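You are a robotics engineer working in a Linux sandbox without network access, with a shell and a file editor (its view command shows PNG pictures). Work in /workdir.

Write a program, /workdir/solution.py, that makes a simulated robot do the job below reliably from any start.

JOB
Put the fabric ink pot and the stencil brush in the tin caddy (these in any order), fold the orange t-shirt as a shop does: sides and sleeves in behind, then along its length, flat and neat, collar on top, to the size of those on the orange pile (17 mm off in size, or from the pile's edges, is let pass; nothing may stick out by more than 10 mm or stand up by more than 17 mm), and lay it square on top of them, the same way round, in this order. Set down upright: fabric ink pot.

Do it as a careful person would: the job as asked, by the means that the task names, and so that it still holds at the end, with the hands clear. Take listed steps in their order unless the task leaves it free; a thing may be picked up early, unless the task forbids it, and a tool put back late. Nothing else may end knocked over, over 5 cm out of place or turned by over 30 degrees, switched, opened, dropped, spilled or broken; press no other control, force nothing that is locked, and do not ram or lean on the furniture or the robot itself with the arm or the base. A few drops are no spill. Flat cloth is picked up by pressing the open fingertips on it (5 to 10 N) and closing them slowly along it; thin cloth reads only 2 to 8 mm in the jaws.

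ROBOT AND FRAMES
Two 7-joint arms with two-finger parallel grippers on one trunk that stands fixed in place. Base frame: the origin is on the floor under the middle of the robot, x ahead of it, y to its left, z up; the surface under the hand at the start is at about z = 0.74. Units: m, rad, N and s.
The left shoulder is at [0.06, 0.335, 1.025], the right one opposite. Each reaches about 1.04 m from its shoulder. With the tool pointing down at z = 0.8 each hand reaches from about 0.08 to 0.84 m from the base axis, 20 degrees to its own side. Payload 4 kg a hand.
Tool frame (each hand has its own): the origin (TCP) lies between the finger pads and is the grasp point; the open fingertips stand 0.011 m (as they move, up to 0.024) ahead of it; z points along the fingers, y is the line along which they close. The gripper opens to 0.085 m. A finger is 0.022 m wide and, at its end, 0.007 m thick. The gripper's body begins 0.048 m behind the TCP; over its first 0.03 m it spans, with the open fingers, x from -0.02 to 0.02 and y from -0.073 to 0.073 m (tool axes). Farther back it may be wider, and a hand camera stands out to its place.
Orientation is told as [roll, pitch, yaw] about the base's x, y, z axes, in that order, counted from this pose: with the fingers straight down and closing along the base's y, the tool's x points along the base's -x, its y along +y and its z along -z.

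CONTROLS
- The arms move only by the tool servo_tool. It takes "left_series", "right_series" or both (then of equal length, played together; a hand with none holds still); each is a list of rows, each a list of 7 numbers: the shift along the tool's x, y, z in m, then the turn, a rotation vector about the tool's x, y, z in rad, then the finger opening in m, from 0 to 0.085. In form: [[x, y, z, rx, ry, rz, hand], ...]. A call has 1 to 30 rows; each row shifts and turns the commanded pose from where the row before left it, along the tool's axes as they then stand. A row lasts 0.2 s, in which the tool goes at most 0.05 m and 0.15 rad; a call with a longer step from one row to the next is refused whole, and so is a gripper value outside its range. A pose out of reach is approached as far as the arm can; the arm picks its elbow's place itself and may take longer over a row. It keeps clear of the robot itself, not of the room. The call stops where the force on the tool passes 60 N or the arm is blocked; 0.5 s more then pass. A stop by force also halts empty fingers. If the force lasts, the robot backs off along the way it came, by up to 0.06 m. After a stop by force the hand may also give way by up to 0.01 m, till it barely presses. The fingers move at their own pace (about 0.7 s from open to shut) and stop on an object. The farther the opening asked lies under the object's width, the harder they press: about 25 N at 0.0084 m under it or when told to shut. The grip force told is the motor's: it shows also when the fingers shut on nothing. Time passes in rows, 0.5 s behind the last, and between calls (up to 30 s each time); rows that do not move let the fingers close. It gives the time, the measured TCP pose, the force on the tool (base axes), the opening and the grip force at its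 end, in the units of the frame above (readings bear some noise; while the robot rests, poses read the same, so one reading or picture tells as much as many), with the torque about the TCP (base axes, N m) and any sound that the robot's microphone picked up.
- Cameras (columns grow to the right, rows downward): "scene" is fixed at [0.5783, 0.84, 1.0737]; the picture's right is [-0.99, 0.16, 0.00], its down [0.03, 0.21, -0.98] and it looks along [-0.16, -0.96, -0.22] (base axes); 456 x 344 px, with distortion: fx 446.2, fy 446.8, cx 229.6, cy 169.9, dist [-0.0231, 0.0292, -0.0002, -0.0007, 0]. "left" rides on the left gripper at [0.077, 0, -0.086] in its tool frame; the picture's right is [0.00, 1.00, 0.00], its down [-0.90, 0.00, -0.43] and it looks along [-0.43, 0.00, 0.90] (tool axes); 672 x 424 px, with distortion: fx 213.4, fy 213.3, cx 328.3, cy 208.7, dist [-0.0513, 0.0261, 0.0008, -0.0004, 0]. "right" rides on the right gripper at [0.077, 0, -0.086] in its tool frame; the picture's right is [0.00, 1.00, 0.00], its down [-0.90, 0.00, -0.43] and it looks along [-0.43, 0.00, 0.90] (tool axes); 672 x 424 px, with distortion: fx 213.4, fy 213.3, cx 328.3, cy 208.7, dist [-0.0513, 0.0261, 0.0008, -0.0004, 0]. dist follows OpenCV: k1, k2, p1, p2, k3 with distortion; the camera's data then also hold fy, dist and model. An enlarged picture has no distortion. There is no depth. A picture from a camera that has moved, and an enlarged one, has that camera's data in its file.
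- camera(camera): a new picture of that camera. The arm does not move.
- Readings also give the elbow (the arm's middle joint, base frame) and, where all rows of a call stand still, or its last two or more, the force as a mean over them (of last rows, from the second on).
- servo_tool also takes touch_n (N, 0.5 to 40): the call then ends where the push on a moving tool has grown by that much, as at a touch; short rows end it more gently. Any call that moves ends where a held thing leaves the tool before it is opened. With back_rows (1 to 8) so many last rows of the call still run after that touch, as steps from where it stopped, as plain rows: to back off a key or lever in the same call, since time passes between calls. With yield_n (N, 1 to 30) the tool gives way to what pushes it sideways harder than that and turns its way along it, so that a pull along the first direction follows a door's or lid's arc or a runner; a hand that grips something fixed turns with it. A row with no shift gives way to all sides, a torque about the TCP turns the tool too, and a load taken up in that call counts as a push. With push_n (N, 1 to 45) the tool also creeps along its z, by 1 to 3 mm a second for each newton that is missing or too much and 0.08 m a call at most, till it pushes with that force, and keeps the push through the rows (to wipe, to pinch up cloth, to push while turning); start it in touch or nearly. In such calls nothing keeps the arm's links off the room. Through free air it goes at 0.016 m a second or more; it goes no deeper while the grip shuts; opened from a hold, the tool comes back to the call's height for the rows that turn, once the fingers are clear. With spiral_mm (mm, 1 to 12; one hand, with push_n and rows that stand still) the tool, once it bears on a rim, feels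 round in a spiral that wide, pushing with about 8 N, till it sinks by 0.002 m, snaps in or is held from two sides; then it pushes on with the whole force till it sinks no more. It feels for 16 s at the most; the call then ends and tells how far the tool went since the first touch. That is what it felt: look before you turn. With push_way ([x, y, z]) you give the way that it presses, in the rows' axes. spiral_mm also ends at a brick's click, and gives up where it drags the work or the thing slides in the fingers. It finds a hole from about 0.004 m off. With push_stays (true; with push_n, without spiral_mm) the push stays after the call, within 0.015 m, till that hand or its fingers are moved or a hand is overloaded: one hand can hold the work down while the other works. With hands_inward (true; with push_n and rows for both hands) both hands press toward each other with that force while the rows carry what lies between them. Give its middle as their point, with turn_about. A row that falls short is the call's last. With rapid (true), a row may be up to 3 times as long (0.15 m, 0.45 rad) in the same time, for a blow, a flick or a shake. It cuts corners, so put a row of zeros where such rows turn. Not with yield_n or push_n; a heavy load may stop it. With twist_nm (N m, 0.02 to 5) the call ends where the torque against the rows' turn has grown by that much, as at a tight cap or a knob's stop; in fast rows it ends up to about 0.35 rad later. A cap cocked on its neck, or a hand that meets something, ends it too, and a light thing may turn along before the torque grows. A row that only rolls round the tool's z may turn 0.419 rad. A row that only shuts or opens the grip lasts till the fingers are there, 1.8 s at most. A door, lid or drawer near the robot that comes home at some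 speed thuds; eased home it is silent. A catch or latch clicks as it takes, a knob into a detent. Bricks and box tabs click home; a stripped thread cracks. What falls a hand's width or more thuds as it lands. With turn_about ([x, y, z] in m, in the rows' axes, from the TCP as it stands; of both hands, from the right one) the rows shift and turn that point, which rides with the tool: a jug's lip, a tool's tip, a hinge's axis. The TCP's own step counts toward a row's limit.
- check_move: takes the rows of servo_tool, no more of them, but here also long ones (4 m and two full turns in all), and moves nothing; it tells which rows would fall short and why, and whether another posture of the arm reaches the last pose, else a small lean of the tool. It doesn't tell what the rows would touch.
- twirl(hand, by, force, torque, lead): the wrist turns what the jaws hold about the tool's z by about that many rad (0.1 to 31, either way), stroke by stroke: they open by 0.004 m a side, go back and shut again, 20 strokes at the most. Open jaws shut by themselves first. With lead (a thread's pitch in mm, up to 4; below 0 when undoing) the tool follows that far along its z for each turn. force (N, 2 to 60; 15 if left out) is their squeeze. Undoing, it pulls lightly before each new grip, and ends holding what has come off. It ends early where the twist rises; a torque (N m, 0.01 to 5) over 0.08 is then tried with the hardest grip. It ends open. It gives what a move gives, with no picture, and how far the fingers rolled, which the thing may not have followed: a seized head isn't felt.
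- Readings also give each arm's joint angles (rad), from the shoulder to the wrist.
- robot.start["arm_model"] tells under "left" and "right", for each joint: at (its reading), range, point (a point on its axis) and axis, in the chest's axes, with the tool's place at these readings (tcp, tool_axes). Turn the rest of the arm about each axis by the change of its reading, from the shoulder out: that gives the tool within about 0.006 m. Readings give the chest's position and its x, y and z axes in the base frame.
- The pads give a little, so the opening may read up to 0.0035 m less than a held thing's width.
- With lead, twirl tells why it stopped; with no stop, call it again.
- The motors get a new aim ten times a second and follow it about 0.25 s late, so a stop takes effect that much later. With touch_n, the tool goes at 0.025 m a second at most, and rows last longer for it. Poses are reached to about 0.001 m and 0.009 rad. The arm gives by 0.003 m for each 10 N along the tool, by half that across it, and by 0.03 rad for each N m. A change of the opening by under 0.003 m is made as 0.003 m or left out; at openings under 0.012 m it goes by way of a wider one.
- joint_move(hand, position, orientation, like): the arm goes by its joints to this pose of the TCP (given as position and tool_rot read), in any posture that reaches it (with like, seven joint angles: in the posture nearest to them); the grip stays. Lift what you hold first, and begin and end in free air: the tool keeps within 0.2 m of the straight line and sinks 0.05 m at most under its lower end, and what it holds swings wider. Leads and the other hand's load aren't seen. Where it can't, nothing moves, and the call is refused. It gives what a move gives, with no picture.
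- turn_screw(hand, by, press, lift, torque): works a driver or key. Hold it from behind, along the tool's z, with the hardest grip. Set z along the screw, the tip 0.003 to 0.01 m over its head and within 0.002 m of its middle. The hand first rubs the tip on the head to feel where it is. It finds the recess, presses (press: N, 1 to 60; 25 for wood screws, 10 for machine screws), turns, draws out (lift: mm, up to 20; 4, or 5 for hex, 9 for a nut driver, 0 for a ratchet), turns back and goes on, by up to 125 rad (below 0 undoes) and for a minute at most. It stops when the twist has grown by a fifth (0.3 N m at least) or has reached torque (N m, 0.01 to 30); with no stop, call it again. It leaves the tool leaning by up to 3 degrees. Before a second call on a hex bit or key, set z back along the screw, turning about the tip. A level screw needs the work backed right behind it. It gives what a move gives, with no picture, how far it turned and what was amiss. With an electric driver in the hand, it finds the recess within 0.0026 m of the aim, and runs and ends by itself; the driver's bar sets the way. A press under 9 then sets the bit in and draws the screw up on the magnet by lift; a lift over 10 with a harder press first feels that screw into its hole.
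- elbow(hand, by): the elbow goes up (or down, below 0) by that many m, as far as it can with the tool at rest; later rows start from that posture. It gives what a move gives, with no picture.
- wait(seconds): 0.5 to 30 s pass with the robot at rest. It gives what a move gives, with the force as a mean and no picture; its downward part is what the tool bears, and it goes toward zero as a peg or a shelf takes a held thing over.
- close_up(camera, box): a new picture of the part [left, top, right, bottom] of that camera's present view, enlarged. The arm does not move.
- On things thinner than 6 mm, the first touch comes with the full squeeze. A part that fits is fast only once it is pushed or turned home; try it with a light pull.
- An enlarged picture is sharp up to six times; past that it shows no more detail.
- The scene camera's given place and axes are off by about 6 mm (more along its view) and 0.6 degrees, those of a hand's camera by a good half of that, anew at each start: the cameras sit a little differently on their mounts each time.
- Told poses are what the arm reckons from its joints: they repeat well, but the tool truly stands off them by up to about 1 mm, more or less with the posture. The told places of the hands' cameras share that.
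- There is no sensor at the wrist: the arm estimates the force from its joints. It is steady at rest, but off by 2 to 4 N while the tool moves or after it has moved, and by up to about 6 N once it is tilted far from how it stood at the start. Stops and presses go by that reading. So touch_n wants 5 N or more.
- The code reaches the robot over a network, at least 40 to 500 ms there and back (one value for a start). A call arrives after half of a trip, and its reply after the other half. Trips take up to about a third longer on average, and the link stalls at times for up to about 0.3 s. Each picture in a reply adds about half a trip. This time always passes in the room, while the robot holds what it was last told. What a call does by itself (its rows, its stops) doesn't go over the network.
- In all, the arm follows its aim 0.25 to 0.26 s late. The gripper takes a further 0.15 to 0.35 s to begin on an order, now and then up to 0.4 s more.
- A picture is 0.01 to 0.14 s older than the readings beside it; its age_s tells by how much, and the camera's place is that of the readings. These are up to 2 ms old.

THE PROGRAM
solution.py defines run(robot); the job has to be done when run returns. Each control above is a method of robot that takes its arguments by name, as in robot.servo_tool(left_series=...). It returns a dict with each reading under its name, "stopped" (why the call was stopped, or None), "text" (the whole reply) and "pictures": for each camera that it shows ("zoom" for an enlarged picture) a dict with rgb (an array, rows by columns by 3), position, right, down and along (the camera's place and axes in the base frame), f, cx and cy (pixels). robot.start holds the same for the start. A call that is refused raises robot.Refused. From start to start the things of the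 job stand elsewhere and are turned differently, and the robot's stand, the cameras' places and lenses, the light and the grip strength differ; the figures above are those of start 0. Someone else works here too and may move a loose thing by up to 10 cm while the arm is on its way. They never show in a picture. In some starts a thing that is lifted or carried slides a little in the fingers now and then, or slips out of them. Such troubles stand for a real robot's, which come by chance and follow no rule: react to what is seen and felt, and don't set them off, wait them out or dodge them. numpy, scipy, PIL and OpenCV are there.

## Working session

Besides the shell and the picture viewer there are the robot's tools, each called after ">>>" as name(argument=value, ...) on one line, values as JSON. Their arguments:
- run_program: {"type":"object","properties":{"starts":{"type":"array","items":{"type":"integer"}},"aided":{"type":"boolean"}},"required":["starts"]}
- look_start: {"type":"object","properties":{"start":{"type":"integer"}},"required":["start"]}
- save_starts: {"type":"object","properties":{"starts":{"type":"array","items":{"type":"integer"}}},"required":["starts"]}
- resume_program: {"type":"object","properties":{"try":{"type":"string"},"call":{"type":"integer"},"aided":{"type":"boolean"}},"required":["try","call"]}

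Start 0 reads:
clock: 0.0
left_position: [0.4375, 0.1415, 1.057]
left_tool_rot: [0.0, 0.0, 0.0]
left_wrist_force: [0.0, 0.0, 0.0]
left_torque: [0.0, 0.0, 0.0]
left_grip_width: 0.0853
left_grasp_force: 0.1
left_joint angles: [-0.07, 0.365, -0.763, 1.482, 0.253, 1.396, 2.438]
left_elbow: [0.2051, 0.347, 1.4192]
right_position: [0.4815, -0.3287, 1.035]
right_tool_rot: [0.0, -0.002, 0.0]
right_wrist_force: [0.0, 0.0, 0.0]
right_torque: [0.0, 0.0, 0.0]
right_grip_width: 0.0853
right_grasp_force: 0.1
right_joint angles: [0.829, 0.492, 1.286, 1.585, -0.476, 1.424, -2.646]
right_elbow: [0.205, -0.1859, 1.393]
chest position: [-0.0001, -0.0001, 1.0249]
chest axes: [[1.0, -0.0002, 0.0], [0.0002, 1.0, 0.0], [0.0, 0.0, 1.0]]
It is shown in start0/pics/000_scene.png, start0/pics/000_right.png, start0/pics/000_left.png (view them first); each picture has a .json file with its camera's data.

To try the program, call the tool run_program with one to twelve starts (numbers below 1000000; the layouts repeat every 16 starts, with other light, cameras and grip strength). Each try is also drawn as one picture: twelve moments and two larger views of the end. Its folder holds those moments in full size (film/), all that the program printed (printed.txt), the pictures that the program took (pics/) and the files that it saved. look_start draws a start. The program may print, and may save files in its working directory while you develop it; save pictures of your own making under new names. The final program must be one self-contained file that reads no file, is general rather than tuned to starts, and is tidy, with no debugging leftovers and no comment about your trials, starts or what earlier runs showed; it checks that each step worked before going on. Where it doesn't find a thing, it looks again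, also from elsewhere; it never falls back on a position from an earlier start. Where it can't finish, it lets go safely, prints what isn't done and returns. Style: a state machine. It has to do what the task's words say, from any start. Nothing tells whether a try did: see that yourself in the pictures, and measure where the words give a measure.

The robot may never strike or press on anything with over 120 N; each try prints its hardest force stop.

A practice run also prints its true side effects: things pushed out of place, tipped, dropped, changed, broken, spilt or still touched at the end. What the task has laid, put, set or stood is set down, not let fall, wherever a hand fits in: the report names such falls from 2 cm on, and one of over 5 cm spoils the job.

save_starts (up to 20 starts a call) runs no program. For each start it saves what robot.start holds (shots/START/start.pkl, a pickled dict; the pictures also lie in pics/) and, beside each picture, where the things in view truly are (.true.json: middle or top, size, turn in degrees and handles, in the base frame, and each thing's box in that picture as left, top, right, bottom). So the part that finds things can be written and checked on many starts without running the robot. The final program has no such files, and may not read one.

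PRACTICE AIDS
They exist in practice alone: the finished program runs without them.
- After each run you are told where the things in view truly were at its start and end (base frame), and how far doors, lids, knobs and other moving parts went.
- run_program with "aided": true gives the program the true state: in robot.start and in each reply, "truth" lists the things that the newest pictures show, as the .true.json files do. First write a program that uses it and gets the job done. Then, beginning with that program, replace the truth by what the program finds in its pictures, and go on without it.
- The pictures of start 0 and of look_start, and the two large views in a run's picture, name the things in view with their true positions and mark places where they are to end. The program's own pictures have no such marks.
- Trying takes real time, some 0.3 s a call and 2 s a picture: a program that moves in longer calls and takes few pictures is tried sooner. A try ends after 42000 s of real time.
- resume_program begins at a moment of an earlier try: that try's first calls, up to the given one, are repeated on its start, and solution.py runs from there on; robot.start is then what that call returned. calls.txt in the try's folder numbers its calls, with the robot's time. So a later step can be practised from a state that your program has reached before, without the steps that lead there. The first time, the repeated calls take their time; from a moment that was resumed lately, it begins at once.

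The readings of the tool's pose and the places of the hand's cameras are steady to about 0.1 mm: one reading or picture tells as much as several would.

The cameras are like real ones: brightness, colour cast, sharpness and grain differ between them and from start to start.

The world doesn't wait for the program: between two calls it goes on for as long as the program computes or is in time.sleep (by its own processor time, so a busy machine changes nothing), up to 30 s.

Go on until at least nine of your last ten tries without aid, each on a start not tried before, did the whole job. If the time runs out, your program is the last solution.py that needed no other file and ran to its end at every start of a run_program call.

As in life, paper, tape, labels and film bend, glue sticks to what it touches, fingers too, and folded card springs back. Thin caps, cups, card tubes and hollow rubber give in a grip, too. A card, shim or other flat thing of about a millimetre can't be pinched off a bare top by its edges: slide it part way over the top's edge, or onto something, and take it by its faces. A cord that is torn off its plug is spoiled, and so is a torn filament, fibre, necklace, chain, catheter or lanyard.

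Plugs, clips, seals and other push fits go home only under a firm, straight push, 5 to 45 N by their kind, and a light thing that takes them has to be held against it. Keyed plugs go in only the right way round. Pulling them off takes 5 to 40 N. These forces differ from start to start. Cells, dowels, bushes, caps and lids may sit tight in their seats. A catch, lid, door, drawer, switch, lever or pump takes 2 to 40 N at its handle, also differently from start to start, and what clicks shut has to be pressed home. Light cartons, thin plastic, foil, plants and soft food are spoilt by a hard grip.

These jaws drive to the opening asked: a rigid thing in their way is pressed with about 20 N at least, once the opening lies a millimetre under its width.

```bash
cd /workdir; ls -laR . | head -50; cat start0/pics/*.json; nproc; free -g; python3 -c "import cv2, scipy, numpy; print(cv2.__version__, scipy.__version__, numpy.__version__)"; pip list 2>/dev/null
```

```text
.:
total 16
drwxr-xr-x  4 agent agent 4096 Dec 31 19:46 .
drwxr-xr-x 22 root  root  4096 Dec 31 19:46 ..
drwxr-xr-x  2 agent agent 4096 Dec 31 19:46 pics
drwxr-xr-x  3 agent agent 4096 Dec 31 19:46 start0

./pics:
total 8
drwxr-xr-x 2 agent agent 4096 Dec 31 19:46 .
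drwxr-xr-x 4 agent agent 4096 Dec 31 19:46 ..

./start0:
total 12
drwxr-xr-x 3 agent agent 4096 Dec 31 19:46 .
drwxr-xr-x 4 agent agent 4096 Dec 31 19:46 ..
drwxr-xr-x 2 agent agent 4096 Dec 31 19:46 pics

./start0/pics:
total 940
drwxr-xr-x 2 agent agent   4096 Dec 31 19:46 .
drwxr-xr-x 3 agent agent   4096 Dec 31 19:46 ..
-rw-r--r-- 1 agent agent    273 Jan  1  1970 000_left.json
-rw-r--r-- 1 agent agent 393822 Jan  1  1970 000_left.png
-rw-r--r-- 1 agent agent    276 Jan  1  1970 000_right.json
-rw-r--r-- 1 agent agent 361151 Jan  1  1970 000_right.png
-rw-r--r-- 1 agent agent    275 Jan  1  1970 000_scene.json
-rw-r--r-- 1 agent agent 177960 Jan  1  1970 000_scene.png
{"position": [0.3602, 0.1418, 1.1428], "right": [0.0001, 1.0, -0.0011], "down": [0.902, 0.0003, 0.4319], "along": [0.4319, -0.0011, -0.902], "f": 213.4, "cx": 328.3, "cy": 208.7, "fy": 213.3, "dist": [-0.0513, 0.0261, 0.0008, -0.0004, 0], "model": "radial", "age_s": 0.028}{"position": [0.405, -0.3291, 1.1211], "right": [-0.0004, 1.0, -0.0008], "down": [0.9018, 0.0006, 0.4321], "along": [0.4321, -0.0005, -0.9018], "f": 213.4, "cx": 328.3, "cy": 208.7, "fy": 213.3, "dist": [-0.0513, 0.0261, 0.0008, -0.0004, 0], "model": "radial", "age_s": 0.053}{"position": [0.5783, 0.84, 1.0737], "right": [-0.9872, 0.1597, 0.0], "down": [0.0344, 0.2124, -0.9766], "along": [-0.1559, -0.964, -0.2152], "f": 446.2, "cx": 229.6, "cy": 169.9, "fy": 446.8, "dist": [-0.0231, 0.0292, -0.0002, -0.0007, 0], "model": "radial", "age_s": 0.056}2
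               total        used        free      shared  buff/cache   available
Mem:               3           0           3           0           0           3
Swap:              0           0           0
4.12.0 1.16.1 2.3.5
```

View /workdir/start0/pics/000_scene.png

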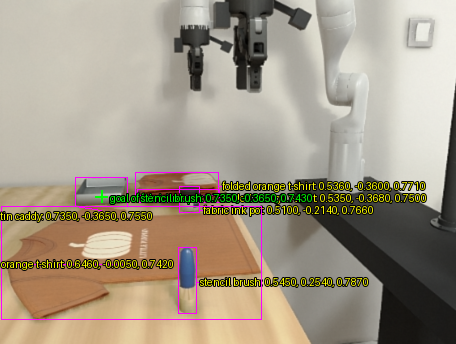

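View /workdir/start0/pics/000_right.png

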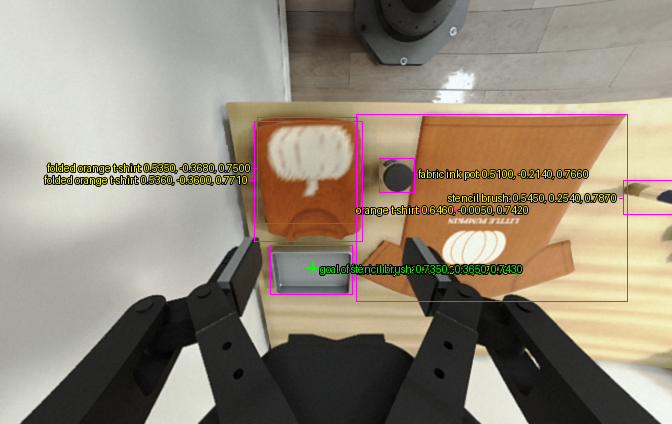

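View /workdir/start0/pics/000_left.png

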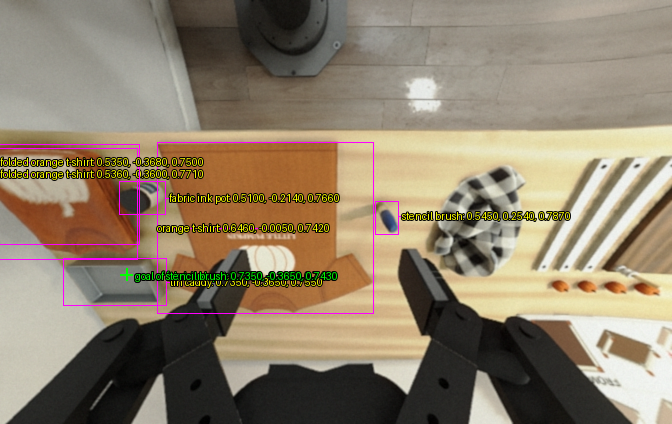

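>>> save_starts(starts=[0,1,2,3,4,5,6,7,8,9,10,11,12,13,14,15])

```text
shots/0: start.pkl, pics/000_scene.true.json, pics/000_right.true.json, pics/000_left.true.json
shots/1: start.pkl, pics/000_scene.true.json, pics/000_right.true.json, pics/000_left.true.json
shots/2: start.pkl, pics/000_scene.true.json, pics/000_right.true.json, pics/000_left.true.json
shots/3: start.pkl, pics/000_scene.true.json, pics/000_right.true.json, pics/000_left.true.json
shots/4: start.pkl, pics/000_scene.true.json, pics/000_right.true.json, pics/000_left.true.json
shots/5: start.pkl, pics/000_scene.true.json, pics/000_right.true.json, pics/000_left.true.json
shots/6: start.pkl, pics/000_scene.true.json, pics/000_right.true.json, pics/000_left.true.json
shots/7: start.pkl, pics/000_scene.true.json, pics/000_right.true.json, pics/000_left.true.json
shots/8: start.pkl, pics/000_scene.true.json, pics/000_right.true.json, pics/000_left.true.json
shots/9: start.pkl, pics/000_scene.true.json, pics/000_right.true.json, pics/000_left.true.json
shots/10: start.pkl, pics/000_scene.true.json, pics/000_right.true.json, pics/000_left.true.json
shots/11: start.pkl, pics/000_scene.true.json, pics/000_right.true.json, pics/000_left.true.json
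shots/12: start.pkl, pics/000_scene.true.json, pics/000_right.true.json, pics/000_left.true.json
shots/13: start.pkl, pics/000_scene.true.json, pics/000_right.true.json, pics/000_left.true.json
shots/14: start.pkl, pics/000_scene.true.json, pics/000_right.true.json, pics/000_left.true.json
shots/15: start.pkl, pics/000_scene.true.json, pics/000_right.true.json, pics/000_left.true.json
```

```bash
cd /workdir; ls -R shots/0; cat shots/0/pics/000_right.true.json; python3 -c "
import pickle
d=pickle.load(open('shots/0/start.pkl','rb'))
for k,v in d.items():
    if k=='pictures':
        for c,p in v.items(): print(c,{a:(b if a!='rgb' else b.shape) for a,b in p.items()})
    else: print(k,repr(v))
"
```

```text
shots/0:
pics
start.pkl

shots/0/pics:
000_left.json
000_left.png
000_left.true.json
000_right.json
000_right.png
000_right.true.json
000_scene.json
000_scene.png
000_scene.true.json
{"time_s": 0.0, "things": [{"name": "fabric ink pot", "centre": [0.51, -0.214, 0.766], "size": [0.048, 0.048, 0.052], "yaw": -98.0, "tilt": 0, "foot_top_z": [0.74, 0.792], "box": [379, 158, 414, 192]}, {"name": "tin caddy", "top": [0.735, -0.365, 0.743], "size": [0.156, 0.106], "yaw": -90.0}, {"name": "stencil brush", "centre": [0.545, 0.254, 0.787], "size": [0.024, 0.024, 0.094], "yaw": -113.0, "tilt": 0, "foot_top_z": [0.74, 0.834], "box": [623, 180, 755, 214]}, {"name": "orange t-shirt", "centre": [0.646, -0.005, 0.742], "corners": [[0.761, -0.258, 0.743], [0.761, 0.247, 0.743], [0.415, 0.161, 0.742], [0.415, -0.172, 0.742]], "top_z": 0.748, "own_corners": [[0.415, 0.161, 0.742], [0.415, -0.172, 0.742], [0.761, -0.258, 0.743], [0.761, 0.247, 0.743]], "lies_open": 1.0, "neck": [0.849, -0.005, 0.742], "box": [356, 114, 627, 301]}, {"name": "folded orange t-shirt", "centre": [0.536, -0.36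, 0.771], "size": [0.189, 0.229, 0.021], "yaw": -89.0, "tilt": 0, "foot_top_z": [0.761, 0.782], "box": [254, 121, 362, 241]}, {"name": "folded orange t-shirt", "centre": [0.535, -0.368, 0.75], "size": [0.189, 0.229, 0.021], "yaw": -91.0, "tilt": 0, "foot_top_z": [0.738, 0.762], "box": [257, 117, 357, 223]}, {"name": "tin caddy", "centre": [0.735, -0.365, 0.755], "size": [0.17, 0.12, 0.03], "yaw": -90.0, "tilt": 0, "foot_top_z": [0.74, 0.77], "box": [270, 245, 352, 294]}]}stopped None
text 'clock: 0.0\nleft_position: [0.4375, 0.1415, 1.057]\nleft_tool_rot: [0.0, 0.0, 0.0]\nleft_wrist_force: [0.0, 0.0, 0.0]\nleft_torque: [0.0, 0.0, 0.0]\nleft_grip_width: 0.0853\nleft_grasp_force: 0.1\nleft_joint angles: [-0.07, 0.365, -0.763, 1.482, 0.253, 1.396, 2.438]\nleft_elbow: [0.2051, 0.347, 1.4192]\nright_position: [0.4815, -0.3287, 1.035]\nright_tool_rot: [0.0, -0.002, 0.0]\nright_wrist_force: [0.0, 0.0, 0.0]\nright_torque: [0.0, 0.0, 0.0]\nright_grip_width: 0.0853\nright_grasp_force: 0.1\nright_joint angles: [0.829, 0.492, 1.286, 1.585, -0.476, 1.424, -2.646]\nright_elbow: [0.205, -0.1859, 1.393]\nchest position: [-0.0001, -0.0001, 1.0249]\nchest axes: [[1.0, -0.0002, 0.0], [0.0002, 1.0, 0.0], [0.0, 0.0, 1.0]]'
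clock 0.0
left_position [0.4375, 0.1415, 1.057]
left_tool_rot [0.0, 0.0, 0.0]
left_wrist_force [0.0, 0.0, 0.0]
left_torque [0.0, 0.0, 0.0]
left_grip_width 0.0853
left_grasp_force 0.1
left_joint angles [-0.07, 0.365, -0.763, 1.482, 0.253, 1.396, 2.438]
left_elbow [0.2051, 0.347, 1.4192]
right_position [0.4815, -0.3287, 1.035]
right_tool_rot [0.0, -0.002, 0.0]
right_wrist_force [0.0, 0.0, 0.0]
right_torque [0.0, 0.0, 0.0]
right_grip_width 0.0853
right_grasp_force 0.1
right_joint angles [0.829, 0.492, 1.286, 1.585, -0.476, 1.424, -2.646]
right_elbow [0.205, -0.1859, 1.393]
chest position [-0.0001, -0.0001, 1.0249]
chest axes [[1.0, -0.0002, 0.0], [0.0002, 1.0, 0.0], [0.0, 0.0, 1.0]]
scene {'position': array([0.5783, 0.84  , 1.0737]), 'right': array([-0.9872,  0.1597,  0.    ]), 'down': array([ 0.0344,  0.2124, -0.9766]), 'along': array([-0.1559, -0.964 , -0.2152]), 'f': 446.2, 'cx': 229.6, 'cy': 169.9, 'fy': 446.8, 'dist': array([-0.0231,  0.0292, -0.0002, -0.0007,  0.    ]), 'model': 'radial', 'age_s': 0.056, 'rgb': (344, 456, 3)}
right {'position': array([ 0.405 , -0.3291,  1.1211]), 'right': array([-4.e-04,  1.e+00, -8.e-04]), 'down': array([9.018e-01, 6.000e-04, 4.321e-01]), 'along': array([ 4.321e-01, -5.000e-04, -9.018e-01]), 'f': 213.4, 'cx': 328.3, 'cy': 208.7, 'fy': 213.3, 'dist': array([-0.0513,  0.0261,  0.0008, -0.0004,  0.    ]), 'model': 'radial', 'age_s': 0.053, 'rgb': (424, 672, 3)}
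left {'position': array([0.3602, 0.1418, 1.1428]), 'right': array([ 1.0e-04,  1.0e+00, -1.1e-03]), 'down': array([9.020e-01, 3.000e-04, 4.319e-01]), 'along': array([ 0.4319, -0.0011, -0.902 ]), 'f': 213.4, 'cx': 328.3, 'cy': 208.7, 'fy': 213.3, 'dist': array([-0.0513,  0.0261,  0.0008, -0.0004,  0.    ]), 'model': 'radial', 'age_s': 0.028, 'rgb': (424, 672, 3)}
arm_model {'left': {'at': [-0.06946, 0.36477, -0.76253, 1.48091, 0.2529, 1.39574, 2.43805], 'range': [[-3.05433, 3.05433], [-2.19911, 2.19911], [-3.05433, 3.05433], [0.03491, 2.53073], [-3.05433, 3.05433], [-2.04204, 2.04204], [-3.05433, 3.05433]], 'point': [[0.06, 0.33, -0.1284], [0.0596, 0.3354, 0.0], [0.1341, 0.3469, 0.1965], [0.2052, 0.3473, 0.3946], [0.3579, 0.2095, 0.3601], [0.4373, 0.1419, 0.3418], [0.4373, 0.1416, 0.1743]], 'axis': [[0.0, 0.0, -1.0], [-0.0695, 0.9976, 0.0], [0.3559, 0.0248, 0.9342], [0.5935, 0.7662, -0.2464], [0.7509, -0.6374, -0.1732], [0.6471, 0.7624, 0.0], [0.0007, -0.0006, -1.0]], 'slides': [False, False, False, False, False, False, False], 'tcp': [0.4374, 0.1416, 0.0323], 'tool_axes': [[-1.0, 0.0003, -0.0007], [0.0003, 1.0, -0.0006], [0.0007, -0.0006, -1.0]]}, 'right': {'at': [0.82938, 0.49148, 1.28596, 1.58389, -0.47578, 1.42489, -2.64644], 'range': [[-3.05433, 3.05433], [-2.19911, 2.19911], [-3.05433, 3.05433], [0.03491, 2.53073], [-3.05433, 3.05433], [-2.04204, 2.04204], [-3.05433, 3.05433]], 'point': [[0.06, -0.33, -0.1284], [0.064, -0.3336, 0.0], [0.1357, -0.2647, 0.1855], [0.2051, -0.1863, 0.3681], [0.3889, -0.2791, 0.3351], [0.4813, -0.3287, 0.3199], [0.4815, -0.3286, 0.1524]], 'axis': [[0.0, 0.0, 1.0], [-0.7375, 0.6754, 0.0], [-0.3187, -0.3481, -0.8816], [0.3642, 0.8138, -0.4529], [-0.8708, 0.4699, 0.1442], [0.4749, 0.88, 0.0003], [-0.0012, 0.0003, 1.0]], 'slides': [False, False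, False, False, False, False, False], 'tcp': [0.4817, -0.3286, 0.0104], 'tool_axes': [[-1.0, -0.0003, -0.0012], [-0.0003, 1.0, -0.0003], [0.0012, -0.0003, -1.0]]}}
```

```bash
cd /workdir; python3 -c "
import json,pickle
for s in range(16):
    seen={}
    for c in ['scene','left','right']:
        d=json.load(open(f'shots/{s}/pics/000_{c}.true.json'))
        L=d if isinstance(d,list) else d.get('things',d)
        for t in L:
            t=dict(t); t.pop('box',None)
            seen[json.dumps(t)]=1
    d=pickle.load(open(f'shots/{s}/start.pkl','rb'))
    print('---',s,d['left_position'],d['right_position'],d['pictures']['scene']['position'],d['chest position'] if 'chest position' in d else '')
    for k in seen: print('  ',k)
"
```

```text
--- 0 [0.4375, 0.1415, 1.057] [0.4815, -0.3287, 1.035] [0.5783 0.84   1.0737] [-0.0001, -0.0001, 1.0249]
   {"name": "fabric ink pot", "centre": [0.51, -0.214, 0.766], "size": [0.048, 0.048, 0.052], "yaw": -98.0, "tilt": 0, "foot_top_z": [0.74, 0.792]}
   {"name": "tin caddy", "top": [0.735, -0.365, 0.743], "size": [0.156, 0.106], "yaw": -90.0}
   {"name": "stencil brush", "centre": [0.545, 0.254, 0.787], "size": [0.024, 0.024, 0.094], "yaw": -113.0, "tilt": 0, "foot_top_z": [0.74, 0.834]}
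   {"name": "orange t-shirt", "centre": [0.646, -0.005, 0.742], "corners": [[0.761, -0.258, 0.743], [0.761, 0.247, 0.743], [0.415, 0.161, 0.742], [0.415, -0.172, 0.742]], "top_z": 0.748, "own_corners": [[0.415, 0.161, 0.742], [0.415, -0.172, 0.742], [0.761, -0.258, 0.743], [0.761, 0.247, 0.743]], "lies_open": 1.0, "neck": [0.849, -0.005, 0.742]}
   {"name": "folded orange t-shirt", "centre": [0.536, -0.36, 0.771], "size": [0.189, 0.229, 0.021], "yaw": -89.0, "tilt": 0, "foot_top_z": [0.761, 0.782]}
   {"name": "folded orange t-shirt", "centre": [0.535, -0.368, 0.75], "size": [0.189, 0.229, 0.021], "yaw": -91.0, "tilt": 0, "foot_top_z": [0.738, 0.762]}
   {"name": "tin caddy", "centre": [0.735, -0.365, 0.755], "size": [0.17, 0.12, 0.03], "yaw": -90.0, "tilt": 0, "foot_top_z": [0.74, 0.77]}
--- 1 [0.5208, 0.1579, 0.976] [0.5125, -0.3892, 1.0768] [0.8786 0.744  1.2087] [0.0, 0.0001, 1.0246]
   {"name": "fabric ink pot", "centre": [0.573, -0.209, 0.766], "size": [0.048, 0.048, 0.052], "yaw": -89.0, "tilt": 0, "foot_top_z": [0.74, 0.792]}
   {"name": "tin caddy", "top": [0.735, -0.365, 0.743], "size": [0.156, 0.106], "yaw": -90.0}
   {"name": "stencil brush", "centre": [0.595, 0.273, 0.787], "size": [0.024, 0.024, 0.094], "yaw": -57.0, "tilt": 0, "foot_top_z": [0.74, 0.834]}
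   {"name": "orange t-shirt", "centre": [0.646, -0.005, 0.742], "corners": [[0.761, -0.258, 0.743], [0.761, 0.247, 0.743], [0.415, 0.161, 0.742], [0.415, -0.172, 0.742]], "top_z": 0.748, "own_corners": [[0.415, 0.161, 0.742], [0.415, -0.172, 0.742], [0.761, -0.258, 0.743], [0.761, 0.247, 0.743]], "lies_open": 1.0, "neck": [0.849, -0.005, 0.742]}
   {"name": "folded orange t-shirt", "centre": [0.536, -0.36, 0.771], "size": [0.189, 0.229, 0.021], "yaw": -89.0, "tilt": 0, "foot_top_z": [0.761, 0.782]}
   {"name": "folded orange t-shirt", "centre": [0.535, -0.368, 0.75], "size": [0.189, 0.229, 0.021], "yaw": -91.0, "tilt": 0, "foot_top_z": [0.738, 0.762]}
   {"name": "checked napkin", "centre": [0.607, 0.469, 0.76], "corners": [[0.7, 0.426, 0.743], [0.706, 0.527, 0.741], [0.493, 0.545, 0.741], [0.492, 0.408, 0.745]], "top_z": 0.815, "own_corners": [[0.706, 0.527, 0.741], [0.653, 0.406, 0.741], [0.652, 0.416, 0.756], [0.493, 0.545, 0.741]], "lies_open": 0.28}
   {"name": "tin caddy", "centre": [0.735, -0.365, 0.755], "size": [0.17, 0.12, 0.03], "yaw": -90.0, "tilt": 0, "foot_top_z": [0.74, 0.77]}
--- 2 [0.4539, 0.0742, 1.0659] [0.4611, -0.378, 1.0806] [0.4801 0.7495 1.2065] [-0.0001, -0.0, 1.0248]
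   {"name": "fabric ink pot", "centre": [0.564, -0.206, 0.766], "size": [0.048, 0.048, 0.052], "yaw": -87.0, "tilt": 0, "foot_top_z": [0.74, 0.792]}
   {"name": "tin caddy", "top": [0.735, -0.365, 0.743], "size": [0.156, 0.106], "yaw": -90.0}
   {"name": "stencil brush", "centre": [0.5, 0.181, 0.787], "size": [0.024, 0.024, 0.094], "yaw": -96.0, "tilt": 0, "foot_top_z": [0.74, 0.834]}
   {"name": "orange t-shirt", "centre": [0.646, -0.005, 0.742], "corners": [[0.761, -0.257, 0.743], [0.761, 0.247, 0.743], [0.415, 0.162, 0.742], [0.415, -0.171, 0.742]], "top_z": 0.748, "own_corners": [[0.415, 0.162, 0.742], [0.415, -0.171, 0.742], [0.761, -0.257, 0.743], [0.761, 0.247, 0.743]], "lies_open": 1.0, "neck": [0.849, -0.005, 0.742]}
   {"name": "folded orange t-shirt", "centre": [0.536, -0.36, 0.771], "size": [0.189, 0.229, 0.021], "yaw": -89.0, "tilt": 0, "foot_top_z": [0.761, 0.782]}
   {"name": "folded orange t-shirt", "centre": [0.535, -0.368, 0.75], "size": [0.189, 0.229, 0.021], "yaw": -91.0, "tilt": 0, "foot_top_z": [0.738, 0.762]}
   {"name": "tin caddy", "centre": [0.735, -0.365, 0.755], "size": [0.17, 0.12, 0.03], "yaw": -90.0, "tilt": 0, "foot_top_z": [0.74, 0.77]}
--- 3 [0.5037, 0.2043, 1.0511] [0.4739, -0.2666, 1.0235] [0.4086 0.8315 1.1847] [0.0001, -0.0002, 1.0247]
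   {"name": "fabric ink pot", "centre": [0.559, -0.208, 0.766], "size": [0.048, 0.048, 0.052], "yaw": -77.0, "tilt": 0, "foot_top_z": [0.74, 0.792]}
   {"name": "tin caddy", "top": [0.735, -0.365, 0.743], "size": [0.156, 0.106], "yaw": -90.0}
   {"name": "stencil brush", "centre": [0.562, 0.296, 0.752], "size": [0.024, 0.024, 0.094], "yaw": 133.0, "tilt": 90, "foot_top_z": [0.74, 0.764]}
   {"name": "orange t-shirt", "centre": [0.646, -0.005, 0.742], "corners": [[0.761, -0.257, 0.743], [0.761, 0.247, 0.743], [0.415, 0.162, 0.742], [0.415, -0.171, 0.742]], "top_z": 0.748, "own_corners": [[0.415, 0.162, 0.742], [0.415, -0.171, 0.742], [0.761, -0.257, 0.743], [0.761, 0.247, 0.743]], "lies_open": 1.0, "neck": [0.849, -0.005, 0.742]}
   {"name": "folded orange t-shirt", "centre": [0.536, -0.36, 0.771], "size": [0.189, 0.229, 0.021], "yaw": -89.0, "tilt": 0, "foot_top_z": [0.761, 0.782]}
   {"name": "folded orange t-shirt", "centre": [0.535, -0.368, 0.75], "size": [0.189, 0.229, 0.021], "yaw": -91.0, "tilt": 0, "foot_top_z": [0.738, 0.762]}
   {"name": "tin caddy", "centre": [0.735, -0.365, 0.755], "size": [0.17, 0.12, 0.03], "yaw": -90.0, "tilt": 0, "foot_top_z": [0.74, 0.77]}
   {"name": "checked napkin", "centre": [0.607, 0.469, 0.76], "corners": [[0.7, 0.426, 0.743], [0.706, 0.527, 0.741], [0.493, 0.545, 0.741], [0.492, 0.408, 0.745]], "top_z": 0.815, "own_corners": [[0.706, 0.527, 0.741], [0.652, 0.406, 0.741], [0.652, 0.416, 0.756], [0.493, 0.545, 0.741]], "lies_open": 0.28}
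--- 4 [0.4544, 0.0711, 1.0678] [0.4589, -0.3473, 1.0182] [0.7056 0.7436 1.232 ] [0.0001, 0.0003, 1.025]
   {"name": "fabric ink pot", "centre": [0.505, -0.214, 0.766], "size": [0.048, 0.048, 0.052], "yaw": -80.0, "tilt": 0, "foot_top_z": [0.74, 0.792]}
   {"name": "tin caddy", "top": [0.735, -0.365, 0.743], "size": [0.156, 0.106], "yaw": -90.0}
   {"name": "stencil brush", "centre": [0.465, 0.197, 0.787], "size": [0.024, 0.024, 0.094], "yaw": -119.0, "tilt": 0, "foot_top_z": [0.74, 0.834]}
   {"name": "orange t-shirt", "centre": [0.646, -0.005, 0.742], "corners": [[0.761, -0.258, 0.743], [0.761, 0.247, 0.743], [0.415, 0.161, 0.742], [0.415, -0.172, 0.742]], "top_z": 0.748, "own_corners": [[0.415, 0.161, 0.742], [0.415, -0.172, 0.742], [0.761, -0.258, 0.743], [0.761, 0.247, 0.743]], "lies_open": 1.0, "neck": [0.849, -0.005, 0.742]}
   {"name": "folded orange t-shirt", "centre": [0.536, -0.36, 0.771], "size": [0.189, 0.229, 0.021], "yaw": -89.0, "tilt": 0, "foot_top_z": [0.761, 0.782]}
   {"name": "folded orange t-shirt", "centre": [0.535, -0.368, 0.75], "size": [0.189, 0.229, 0.021], "yaw": -91.0, "tilt": 0, "foot_top_z": [0.738, 0.762]}
   {"name": "tin caddy", "centre": [0.735, -0.365, 0.755], "size": [0.17, 0.12, 0.03], "yaw": -90.0, "tilt": 0, "foot_top_z": [0.74, 0.77]}
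--- 5 [0.452, 0.0858, 1.0792] [0.4794, -0.4046, 1.0271] [0.8194 0.7446 1.0478] [0.0001, 0.0001, 1.0247]
   {"name": "fabric ink pot", "centre": [0.499, -0.257, 0.766], "size": [0.048, 0.048, 0.052], "yaw": -91.0, "tilt": 0, "foot_top_z": [0.74, 0.792]}
   {"name": "tin caddy", "top": [0.735, -0.415, 0.743], "size": [0.156, 0.106], "yaw": -90.0}
   {"name": "stencil brush", "centre": [0.542, 0.18, 0.787], "size": [0.024, 0.024, 0.094], "yaw": -120.0, "tilt": 0, "foot_top_z": [0.74, 0.834]}
   {"name": "orange t-shirt", "centre": [0.646, -0.055, 0.742], "corners": [[0.761, -0.308, 0.743], [0.761, 0.197, 0.743], [0.415, 0.111, 0.742], [0.415, -0.222, 0.742]], "top_z": 0.748, "own_corners": [[0.415, 0.111, 0.742], [0.415, -0.222, 0.742], [0.761, -0.308, 0.743], [0.761, 0.197, 0.743]], "lies_open": 1.0, "neck": [0.849, -0.055, 0.742]}
   {"name": "folded orange t-shirt", "centre": [0.536, -0.41, 0.771], "size": [0.189, 0.229, 0.021], "yaw": -89.0, "tilt": 0, "foot_top_z": [0.761, 0.782]}
   {"name": "folded orange t-shirt", "centre": [0.535, -0.418, 0.75], "size": [0.189, 0.229, 0.021], "yaw": -91.0, "tilt": 0, "foot_top_z": [0.738, 0.762]}
   {"name": "tin caddy", "centre": [0.735, -0.415, 0.755], "size": [0.17, 0.12, 0.03], "yaw": -90.0, "tilt": 0, "foot_top_z": [0.74, 0.77]}
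--- 6 [0.5267, 0.1335, 1.0093] [0.476, -0.2614, 1.0118] [0.2174 0.7848 1.1591] [-0.0, -0.0001, 1.0247]
   {"name": "fabric ink pot", "centre": [0.48, -0.205, 0.766], "size": [0.048, 0.048, 0.052], "yaw": -82.0, "tilt": 0, "foot_top_z": [0.74, 0.792]}
   {"name": "tin caddy", "top": [0.735, -0.365, 0.743], "size": [0.156, 0.106], "yaw": -90.0}
   {"name": "stencil brush", "centre": [0.587, 0.258, 0.787], "size": [0.024, 0.024, 0.094], "yaw": -116.0, "tilt": 0, "foot_top_z": [0.74, 0.834]}
   {"name": "orange t-shirt", "centre": [0.646, -0.005, 0.742], "corners": [[0.761, -0.257, 0.743], [0.761, 0.247, 0.743], [0.415, 0.162, 0.742], [0.415, -0.171, 0.742]], "top_z": 0.748, "own_corners": [[0.415, 0.162, 0.742], [0.415, -0.171, 0.742], [0.761, -0.257, 0.743], [0.761, 0.247, 0.743]], "lies_open": 1.0, "neck": [0.849, -0.005, 0.742]}
   {"name": "folded orange t-shirt", "centre": [0.536, -0.36, 0.771], "size": [0.189, 0.229, 0.021], "yaw": -89.0, "tilt": 0, "foot_top_z": [0.761, 0.782]}
   {"name": "folded orange t-shirt", "centre": [0.535, -0.368, 0.75], "size": [0.189, 0.229, 0.021], "yaw": -91.0, "tilt": 0, "foot_top_z": [0.738, 0.762]}
   {"name": "tin caddy", "centre": [0.735, -0.365, 0.755], "size": [0.17, 0.12, 0.03], "yaw": -90.0, "tilt": 0, "foot_top_z": [0.74, 0.77]}
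   {"name": "checked napkin", "centre": [0.607, 0.469, 0.76], "corners": [[0.7, 0.426, 0.743], [0.706, 0.527, 0.741], [0.493, 0.545, 0.741], [0.492, 0.408, 0.745]], "top_z": 0.815, "own_corners": [[0.706, 0.527, 0.741], [0.652, 0.406, 0.741], [0.652, 0.416, 0.756], [0.493, 0.545, 0.741]], "lies_open": 0.28}
--- 7 [0.5246, 0.1404, 0.9889] [0.5044, -0.2788, 0.9723] [0.9378 0.6558 1.1882] [0.0, -0.0, 1.0247]
   {"name": "fabric ink pot", "centre": [0.479, -0.207, 0.766], "size": [0.048, 0.048, 0.052], "yaw": -101.0, "tilt": 0, "foot_top_z": [0.74, 0.792]}
   {"name": "tin caddy", "top": [0.735, -0.365, 0.743], "size": [0.156, 0.106], "yaw": -90.0}
   {"name": "stencil brush", "centre": [0.573, 0.186, 0.787], "size": [0.024, 0.024, 0.094], "yaw": -126.0, "tilt": 0, "foot_top_z": [0.74, 0.834]}
   {"name": "orange t-shirt", "centre": [0.646, -0.005, 0.742], "corners": [[0.761, -0.258, 0.743], [0.761, 0.247, 0.743], [0.415, 0.161, 0.742], [0.415, -0.172, 0.742]], "top_z": 0.748, "own_corners": [[0.415, 0.161, 0.742], [0.415, -0.172, 0.742], [0.761, -0.258, 0.743], [0.761, 0.247, 0.743]], "lies_open": 1.0, "neck": [0.849, -0.005, 0.742]}
   {"name": "folded orange t-shirt", "centre": [0.536, -0.36, 0.771], "size": [0.189, 0.229, 0.021], "yaw": -89.0, "tilt": 0, "foot_top_z": [0.761, 0.782]}
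   {"name": "folded orange t-shirt", "centre": [0.535, -0.368, 0.75], "size": [0.189, 0.229, 0.021], "yaw": -91.0, "tilt": 0, "foot_top_z": [0.738, 0.762]}
   {"name": "tin caddy", "centre": [0.735, -0.365, 0.755], "size": [0.17, 0.12, 0.03], "yaw": -90.0, "tilt": 0, "foot_top_z": [0.74, 0.77]}
   {"name": "checked napkin", "centre": [0.607, 0.469, 0.76], "corners": [[0.7, 0.426, 0.743], [0.706, 0.527, 0.741], [0.493, 0.545, 0.741], [0.492, 0.408, 0.745]], "top_z": 0.815, "own_corners": [[0.706, 0.527, 0.741], [0.653, 0.406, 0.741], [0.652, 0.416, 0.756], [0.493, 0.545, 0.741]], "lies_open": 0.28}
--- 8 [0.4429, 0.1225, 1.0808] [0.5522, -0.2889, 0.9728] [0.4938 0.8743 1.1205] [-0.0002, -0.0, 1.0249]
   {"name": "fabric ink pot", "centre": [0.526, -0.217, 0.766], "size": [0.048, 0.048, 0.052], "yaw": -81.0, "tilt": 0, "foot_top_z": [0.74, 0.792]}
   {"name": "tin caddy", "top": [0.735, -0.365, 0.743], "size": [0.156, 0.106], "yaw": -90.0}
   {"name": "stencil brush", "centre": [0.608, 0.306, 0.752], "size": [0.024, 0.024, 0.094], "yaw": 137.0, "tilt": 90, "foot_top_z": [0.74, 0.764]}
   {"name": "orange t-shirt", "centre": [0.646, -0.005, 0.742], "corners": [[0.761, -0.258, 0.743], [0.761, 0.247, 0.743], [0.415, 0.161, 0.742], [0.415, -0.172, 0.742]], "top_z": 0.748, "own_corners": [[0.415, 0.161, 0.742], [0.415, -0.172, 0.742], [0.761, -0.258, 0.743], [0.761, 0.247, 0.743]], "lies_open": 1.0, "neck": [0.849, -0.005, 0.742]}
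   {"name": "folded orange t-shirt", "centre": [0.53, -0.359, 0.771], "size": [0.189, 0.229, 0.021], "yaw": -90.0, "tilt": 0, "foot_top_z": [0.761, 0.782]}
   {"name": "folded orange t-shirt", "centre": [0.528, -0.368, 0.75], "size": [0.189, 0.229, 0.021], "yaw": -93.0, "tilt": 0, "foot_top_z": [0.738, 0.762]}
   {"name": "tin caddy", "centre": [0.735, -0.365, 0.755], "size": [0.17, 0.12, 0.03], "yaw": -90.0, "tilt": 0, "foot_top_z": [0.74, 0.77]}
--- 9 [0.4248, 0.1761, 1.0623] [0.4152, -0.1977, 1.0725] [0.329  0.8352 1.092 ] [0.0001, 0.0002, 1.0248]
   {"name": "fabric ink pot", "centre": [0.559, -0.206, 0.766], "size": [0.048, 0.048, 0.052], "yaw": -86.0, "tilt": 0, "foot_top_z": [0.74, 0.792]}
   {"name": "tin caddy", "top": [0.735, -0.365, 0.743], "size": [0.156, 0.106], "yaw": -90.0}
   {"name": "stencil brush", "centre": [0.61, 0.287, 0.752], "size": [0.024, 0.024, 0.094], "yaw": -83.0, "tilt": 90, "foot_top_z": [0.74, 0.764]}
   {"name": "orange t-shirt", "centre": [0.646, -0.005, 0.742], "corners": [[0.761, -0.258, 0.743], [0.761, 0.247, 0.743], [0.415, 0.161, 0.742], [0.415, -0.172, 0.742]], "top_z": 0.748, "own_corners": [[0.415, 0.161, 0.742], [0.415, -0.172, 0.742], [0.761, -0.258, 0.743], [0.761, 0.247, 0.743]], "lies_open": 1.0, "neck": [0.849, -0.005, 0.742]}
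   {"name": "folded orange t-shirt", "centre": [0.536, -0.36, 0.771], "size": [0.189, 0.229, 0.021], "yaw": -89.0, "tilt": 0, "foot_top_z": [0.761, 0.782]}
   {"name": "folded orange t-shirt", "centre": [0.535, -0.368, 0.75], "size": [0.189, 0.229, 0.021], "yaw": -91.0, "tilt": 0, "foot_top_z": [0.738, 0.762]}
--- 10 [0.4537, 0.0739, 1.0389] [0.4796, -0.3817, 1.079] [0.7492 1.0538 1.3473] [-0.0, -0.0001, 1.0248]
   {"name": "fabric ink pot", "centre": [0.493, -0.269, 0.766], "size": [0.048, 0.048, 0.052], "yaw": -91.0, "tilt": 0, "foot_top_z": [0.74, 0.792]}
   {"name": "tin caddy", "top": [0.735, -0.415, 0.743], "size": [0.156, 0.106], "yaw": -90.0}
   {"name": "stencil brush", "centre": [0.478, 0.168, 0.787], "size": [0.024, 0.024, 0.094], "yaw": -58.0, "tilt": 0, "foot_top_z": [0.74, 0.834]}
   {"name": "orange t-shirt", "centre": [0.646, -0.055, 0.742], "corners": [[0.761, -0.307, 0.743], [0.761, 0.197, 0.743], [0.415, 0.112, 0.742], [0.415, -0.221, 0.742]], "top_z": 0.748, "own_corners": [[0.415, 0.112, 0.742], [0.415, -0.221, 0.742], [0.761, -0.307, 0.743], [0.761, 0.197, 0.743]], "lies_open": 1.0, "neck": [0.849, -0.055, 0.742]}
   {"name": "folded orange t-shirt", "centre": [0.536, -0.41, 0.771], "size": [0.189, 0.229, 0.021], "yaw": -89.0, "tilt": 0, "foot_top_z": [0.761, 0.782]}
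   {"name": "folded orange t-shirt", "centre": [0.535, -0.418, 0.75], "size": [0.189, 0.229, 0.021], "yaw": -91.0, "tilt": 0, "foot_top_z": [0.738, 0.762]}
   {"name": "tin caddy", "centre": [0.735, -0.415, 0.755], "size": [0.17, 0.12, 0.03], "yaw": -90.0, "tilt": 0, "foot_top_z": [0.74, 0.77]}
--- 11 [0.5288, 0.1247, 1.0185] [0.5014, -0.3295, 0.9943] [0.0411 0.6559 1.1223] [0.0001, -0.0, 1.0248]
   {"name": "fabric ink pot", "centre": [0.54, -0.206, 0.766], "size": [0.048, 0.048, 0.052], "yaw": -71.0, "tilt": 0, "foot_top_z": [0.74, 0.792]}
   {"name": "tin caddy", "top": [0.735, -0.365, 0.743], "size": [0.156, 0.106], "yaw": -90.0}
   {"name": "stencil brush", "centre": [0.565, 0.238, 0.787], "size": [0.024, 0.024, 0.094], "yaw": -105.0, "tilt": 0, "foot_top_z": [0.74, 0.834]}
   {"name": "orange t-shirt", "centre": [0.646, -0.005, 0.742], "corners": [[0.761, -0.258, 0.743], [0.761, 0.247, 0.743], [0.415, 0.161, 0.742], [0.415, -0.172, 0.742]], "top_z": 0.748, "own_corners": [[0.415, 0.161, 0.742], [0.415, -0.172, 0.742], [0.761, -0.258, 0.743], [0.761, 0.247, 0.743]], "lies_open": 1.0, "neck": [0.849, -0.005, 0.742]}
   {"name": "folded orange t-shirt", "centre": [0.536, -0.36, 0.771], "size": [0.189, 0.229, 0.021], "yaw": -89.0, "tilt": 0, "foot_top_z": [0.761, 0.782]}
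   {"name": "folded orange t-shirt", "centre": [0.535, -0.368, 0.75], "size": [0.189, 0.229, 0.021], "yaw": -91.0, "tilt": 0, "foot_top_z": [0.738, 0.762]}
   {"name": "tin caddy", "centre": [0.735, -0.365, 0.755], "size": [0.17, 0.12, 0.03], "yaw": -90.0, "tilt": 0, "foot_top_z": [0.74, 0.77]}
   {"name": "checked napkin", "centre": [0.607, 0.469, 0.76], "corners": [[0.7, 0.426, 0.743], [0.706, 0.527, 0.741], [0.493, 0.545, 0.741], [0.492, 0.408, 0.745]], "top_z": 0.815, "own_corners": [[0.706, 0.527, 0.741], [0.653, 0.406, 0.741], [0.652, 0.416, 0.756], [0.493, 0.545, 0.741]], "lies_open": 0.28}
--- 12 [0.4265, 0.1721, 1.0617] [0.4864, -0.2433, 0.9891] [0.8053 0.86   1.107 ] [-0.0, -0.0, 1.0247]
   {"name": "fabric ink pot", "centre": [0.56, -0.204, 0.766], "size": [0.048, 0.048, 0.052], "yaw": -90.0, "tilt": 0, "foot_top_z": [0.74, 0.792]}
   {"name": "tin caddy", "top": [0.735, -0.365, 0.743], "size": [0.156, 0.106], "yaw": -90.0}
   {"name": "stencil brush", "centre": [0.536, 0.324, 0.752], "size": [0.024, 0.024, 0.094], "yaw": -72.0, "tilt": 90, "foot_top_z": [0.74, 0.764]}
   {"name": "orange t-shirt", "centre": [0.646, -0.005, 0.742], "corners": [[0.761, -0.258, 0.743], [0.761, 0.247, 0.743], [0.415, 0.161, 0.742], [0.415, -0.172, 0.742]], "top_z": 0.748, "own_corners": [[0.415, 0.161, 0.742], [0.415, -0.172, 0.742], [0.761, -0.258, 0.743], [0.761, 0.247, 0.743]], "lies_open": 1.0, "neck": [0.849, -0.005, 0.742]}
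   {"name": "folded orange t-shirt", "centre": [0.536, -0.36, 0.771], "size": [0.189, 0.229, 0.021], "yaw": -89.0, "tilt": 0, "foot_top_z": [0.761, 0.782]}
   {"name": "folded orange t-shirt", "centre": [0.535, -0.368, 0.75], "size": [0.189, 0.229, 0.021], "yaw": -91.0, "tilt": 0, "foot_top_z": [0.738, 0.762]}
   {"name": "tin caddy", "centre": [0.735, -0.365, 0.755], "size": [0.17, 0.12, 0.03], "yaw": -90.0, "tilt": 0, "foot_top_z": [0.74, 0.77]}
--- 13 [0.5006, 0.2113, 0.9944] [0.4583, -0.2918, 1.0623] [0.3402 0.8077 1.1412] [0.0, -0.0001, 1.0247]
   {"name": "fabric ink pot", "centre": [0.578, -0.208, 0.766], "size": [0.048, 0.048, 0.052], "yaw": -85.0, "tilt": 0, "foot_top_z": [0.74, 0.792]}
   {"name": "tin caddy", "top": [0.785, -0.365, 0.743], "size": [0.156, 0.106], "yaw": -90.0}
   {"name": "stencil brush", "centre": [0.535, 0.266, 0.752], "size": [0.024, 0.024, 0.094], "yaw": -17.0, "tilt": 90, "foot_top_z": [0.74, 0.764]}
   {"name": "orange t-shirt", "centre": [0.696, -0.005, 0.742], "corners": [[0.811, -0.257, 0.743], [0.811, 0.247, 0.743], [0.465, 0.162, 0.742], [0.465, -0.171, 0.742]], "top_z": 0.748, "own_corners": [[0.465, 0.162, 0.742], [0.465, -0.171, 0.742], [0.811, -0.257, 0.743], [0.811, 0.247, 0.743]], "lies_open": 1.0, "neck": [0.899, -0.005, 0.742]}
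   {"name": "folded orange t-shirt", "centre": [0.586, -0.36, 0.771], "size": [0.189, 0.229, 0.021], "yaw": -89.0, "tilt": 0, "foot_top_z": [0.761, 0.782]}
   {"name": "folded orange t-shirt", "centre": [0.585, -0.368, 0.75], "size": [0.189, 0.229, 0.021], "yaw": -91.0, "tilt": 0, "foot_top_z": [0.738, 0.762]}
   {"name": "checked napkin", "centre": [0.657, 0.469, 0.76], "corners": [[0.75, 0.426, 0.743], [0.756, 0.527, 0.741], [0.543, 0.545, 0.741], [0.542, 0.408, 0.745]], "top_z": 0.815, "own_corners": [[0.756, 0.527, 0.741], [0.702, 0.406, 0.741], [0.702, 0.416, 0.756], [0.543, 0.545, 0.741]], "lies_open": 0.28}
--- 14 [0.4439, 0.1193, 1.0403] [0.504, -0.3384, 1.0519] [0.0723 0.6645 1.1725] [-0.0001, -0.0001, 1.0248]
   {"name": "fabric ink pot", "centre": [0.481, -0.212, 0.766], "size": [0.048, 0.048, 0.052], "yaw": -94.0, "tilt": 0, "foot_top_z": [0.74, 0.792]}
   {"name": "tin caddy", "top": [0.735, -0.365, 0.743], "size": [0.156, 0.106], "yaw": -90.0}
   {"name": "stencil brush", "centre": [0.523, 0.214, 0.752], "size": [0.024, 0.024, 0.094], "yaw": 153.0, "tilt": 90, "foot_top_z": [0.74, 0.764]}
   {"name": "orange t-shirt", "centre": [0.646, -0.005, 0.742], "corners": [[0.761, -0.258, 0.743], [0.761, 0.247, 0.743], [0.415, 0.161, 0.742], [0.415, -0.172, 0.742]], "top_z": 0.748, "own_corners": [[0.415, 0.161, 0.742], [0.415, -0.172, 0.742], [0.761, -0.258, 0.743], [0.761, 0.247, 0.743]], "lies_open": 1.0, "neck": [0.849, -0.005, 0.742]}
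   {"name": "folded orange t-shirt", "centre": [0.536, -0.36, 0.771], "size": [0.189, 0.229, 0.021], "yaw": -89.0, "tilt": 0, "foot_top_z": [0.761, 0.782]}
   {"name": "folded orange t-shirt", "centre": [0.535, -0.368, 0.75], "size": [0.189, 0.229, 0.021], "yaw": -91.0, "tilt": 0, "foot_top_z": [0.738, 0.762]}
   {"name": "tin caddy", "centre": [0.735, -0.365, 0.755], "size": [0.17, 0.12, 0.03], "yaw": -90.0, "tilt": 0, "foot_top_z": [0.74, 0.77]}
--- 15 [0.4312, 0.1604, 1.0753] [0.5545, -0.2995, 0.9846] [0.1555 0.7218 1.1569] [0.0001, 0.0002, 1.0249]
   {"name": "fabric ink pot", "centre": [0.513, -0.206, 0.766], "size": [0.048, 0.048, 0.052], "yaw": -102.0, "tilt": 0, "foot_top_z": [0.74, 0.792]}
   {"name": "tin caddy", "top": [0.735, -0.365, 0.743], "size": [0.156, 0.106], "yaw": -90.0}
   {"name": "stencil brush", "centre": [0.615, 0.241, 0.752], "size": [0.024, 0.024, 0.094], "yaw": -26.0, "tilt": 90, "foot_top_z": [0.74, 0.764]}
   {"name": "orange t-shirt", "centre": [0.646, -0.005, 0.742], "corners": [[0.761, -0.257, 0.743], [0.761, 0.247, 0.743], [0.415, 0.162, 0.742], [0.415, -0.171, 0.742]], "top_z": 0.748, "own_corners": [[0.415, 0.162, 0.742], [0.415, -0.171, 0.742], [0.761, -0.257, 0.743], [0.761, 0.247, 0.743]], "lies_open": 1.0, "neck": [0.849, -0.005, 0.742]}
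   {"name": "folded orange t-shirt", "centre": [0.536, -0.36, 0.771], "size": [0.189, 0.229, 0.021], "yaw": -89.0, "tilt": 0, "foot_top_z": [0.761, 0.782]}
   {"name": "folded orange t-shirt", "centre": [0.535, -0.368, 0.75], "size": [0.189, 0.229, 0.021], "yaw": -91.0, "tilt": 0, "foot_top_z": [0.738, 0.762]}
   {"name": "tin caddy", "centre": [0.735, -0.365, 0.755], "size": [0.17, 0.12, 0.03], "yaw": -90.0, "tilt": 0, "foot_top_z": [0.74, 0.77]}
```

```bash
cd /workdir; mkdir -p tmp; python3 -c "
import pickle,cv2,numpy as np
for g in range(2):
    rows=[]
    for s in range(g*8,g*8+8,2):
        r=[]
        for ss in (s,s+1):
            d=pickle.load(open(f'shots/{ss}/start.pkl','rb'))
            a=np.hstack([d['pictures'][c]['rgb'][60:360] for c in ('right','left')])
            a=cv2.resize(a,None,fx=0.75,fy=0.75,interpolation=cv2.INTER_AREA)
            r.append(a)
        rows.append(np.hstack(r))
    cv2.imwrite(f'tmp/ov{g}.png',np.vstack(rows)[:,:,::-1])
d=pickle.load(open(f'shots/1/start.pkl','rb'))
cv2.imwrite('tmp/a.png',cv2.resize(d['pictures']['right']['rgb'],None,fx=2.4,fy=2.4,interpolation=cv2.INTER_CUBIC)[:,:,::-1])
cv2.imwrite('tmp/b.png',cv2.resize(d['pictures']['scene']['rgb'],None,fx=2.4,fy=2.4,interpolation=cv2.INTER_CUBIC)[:,:,::-1])
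"
```

```text
(no output)
```

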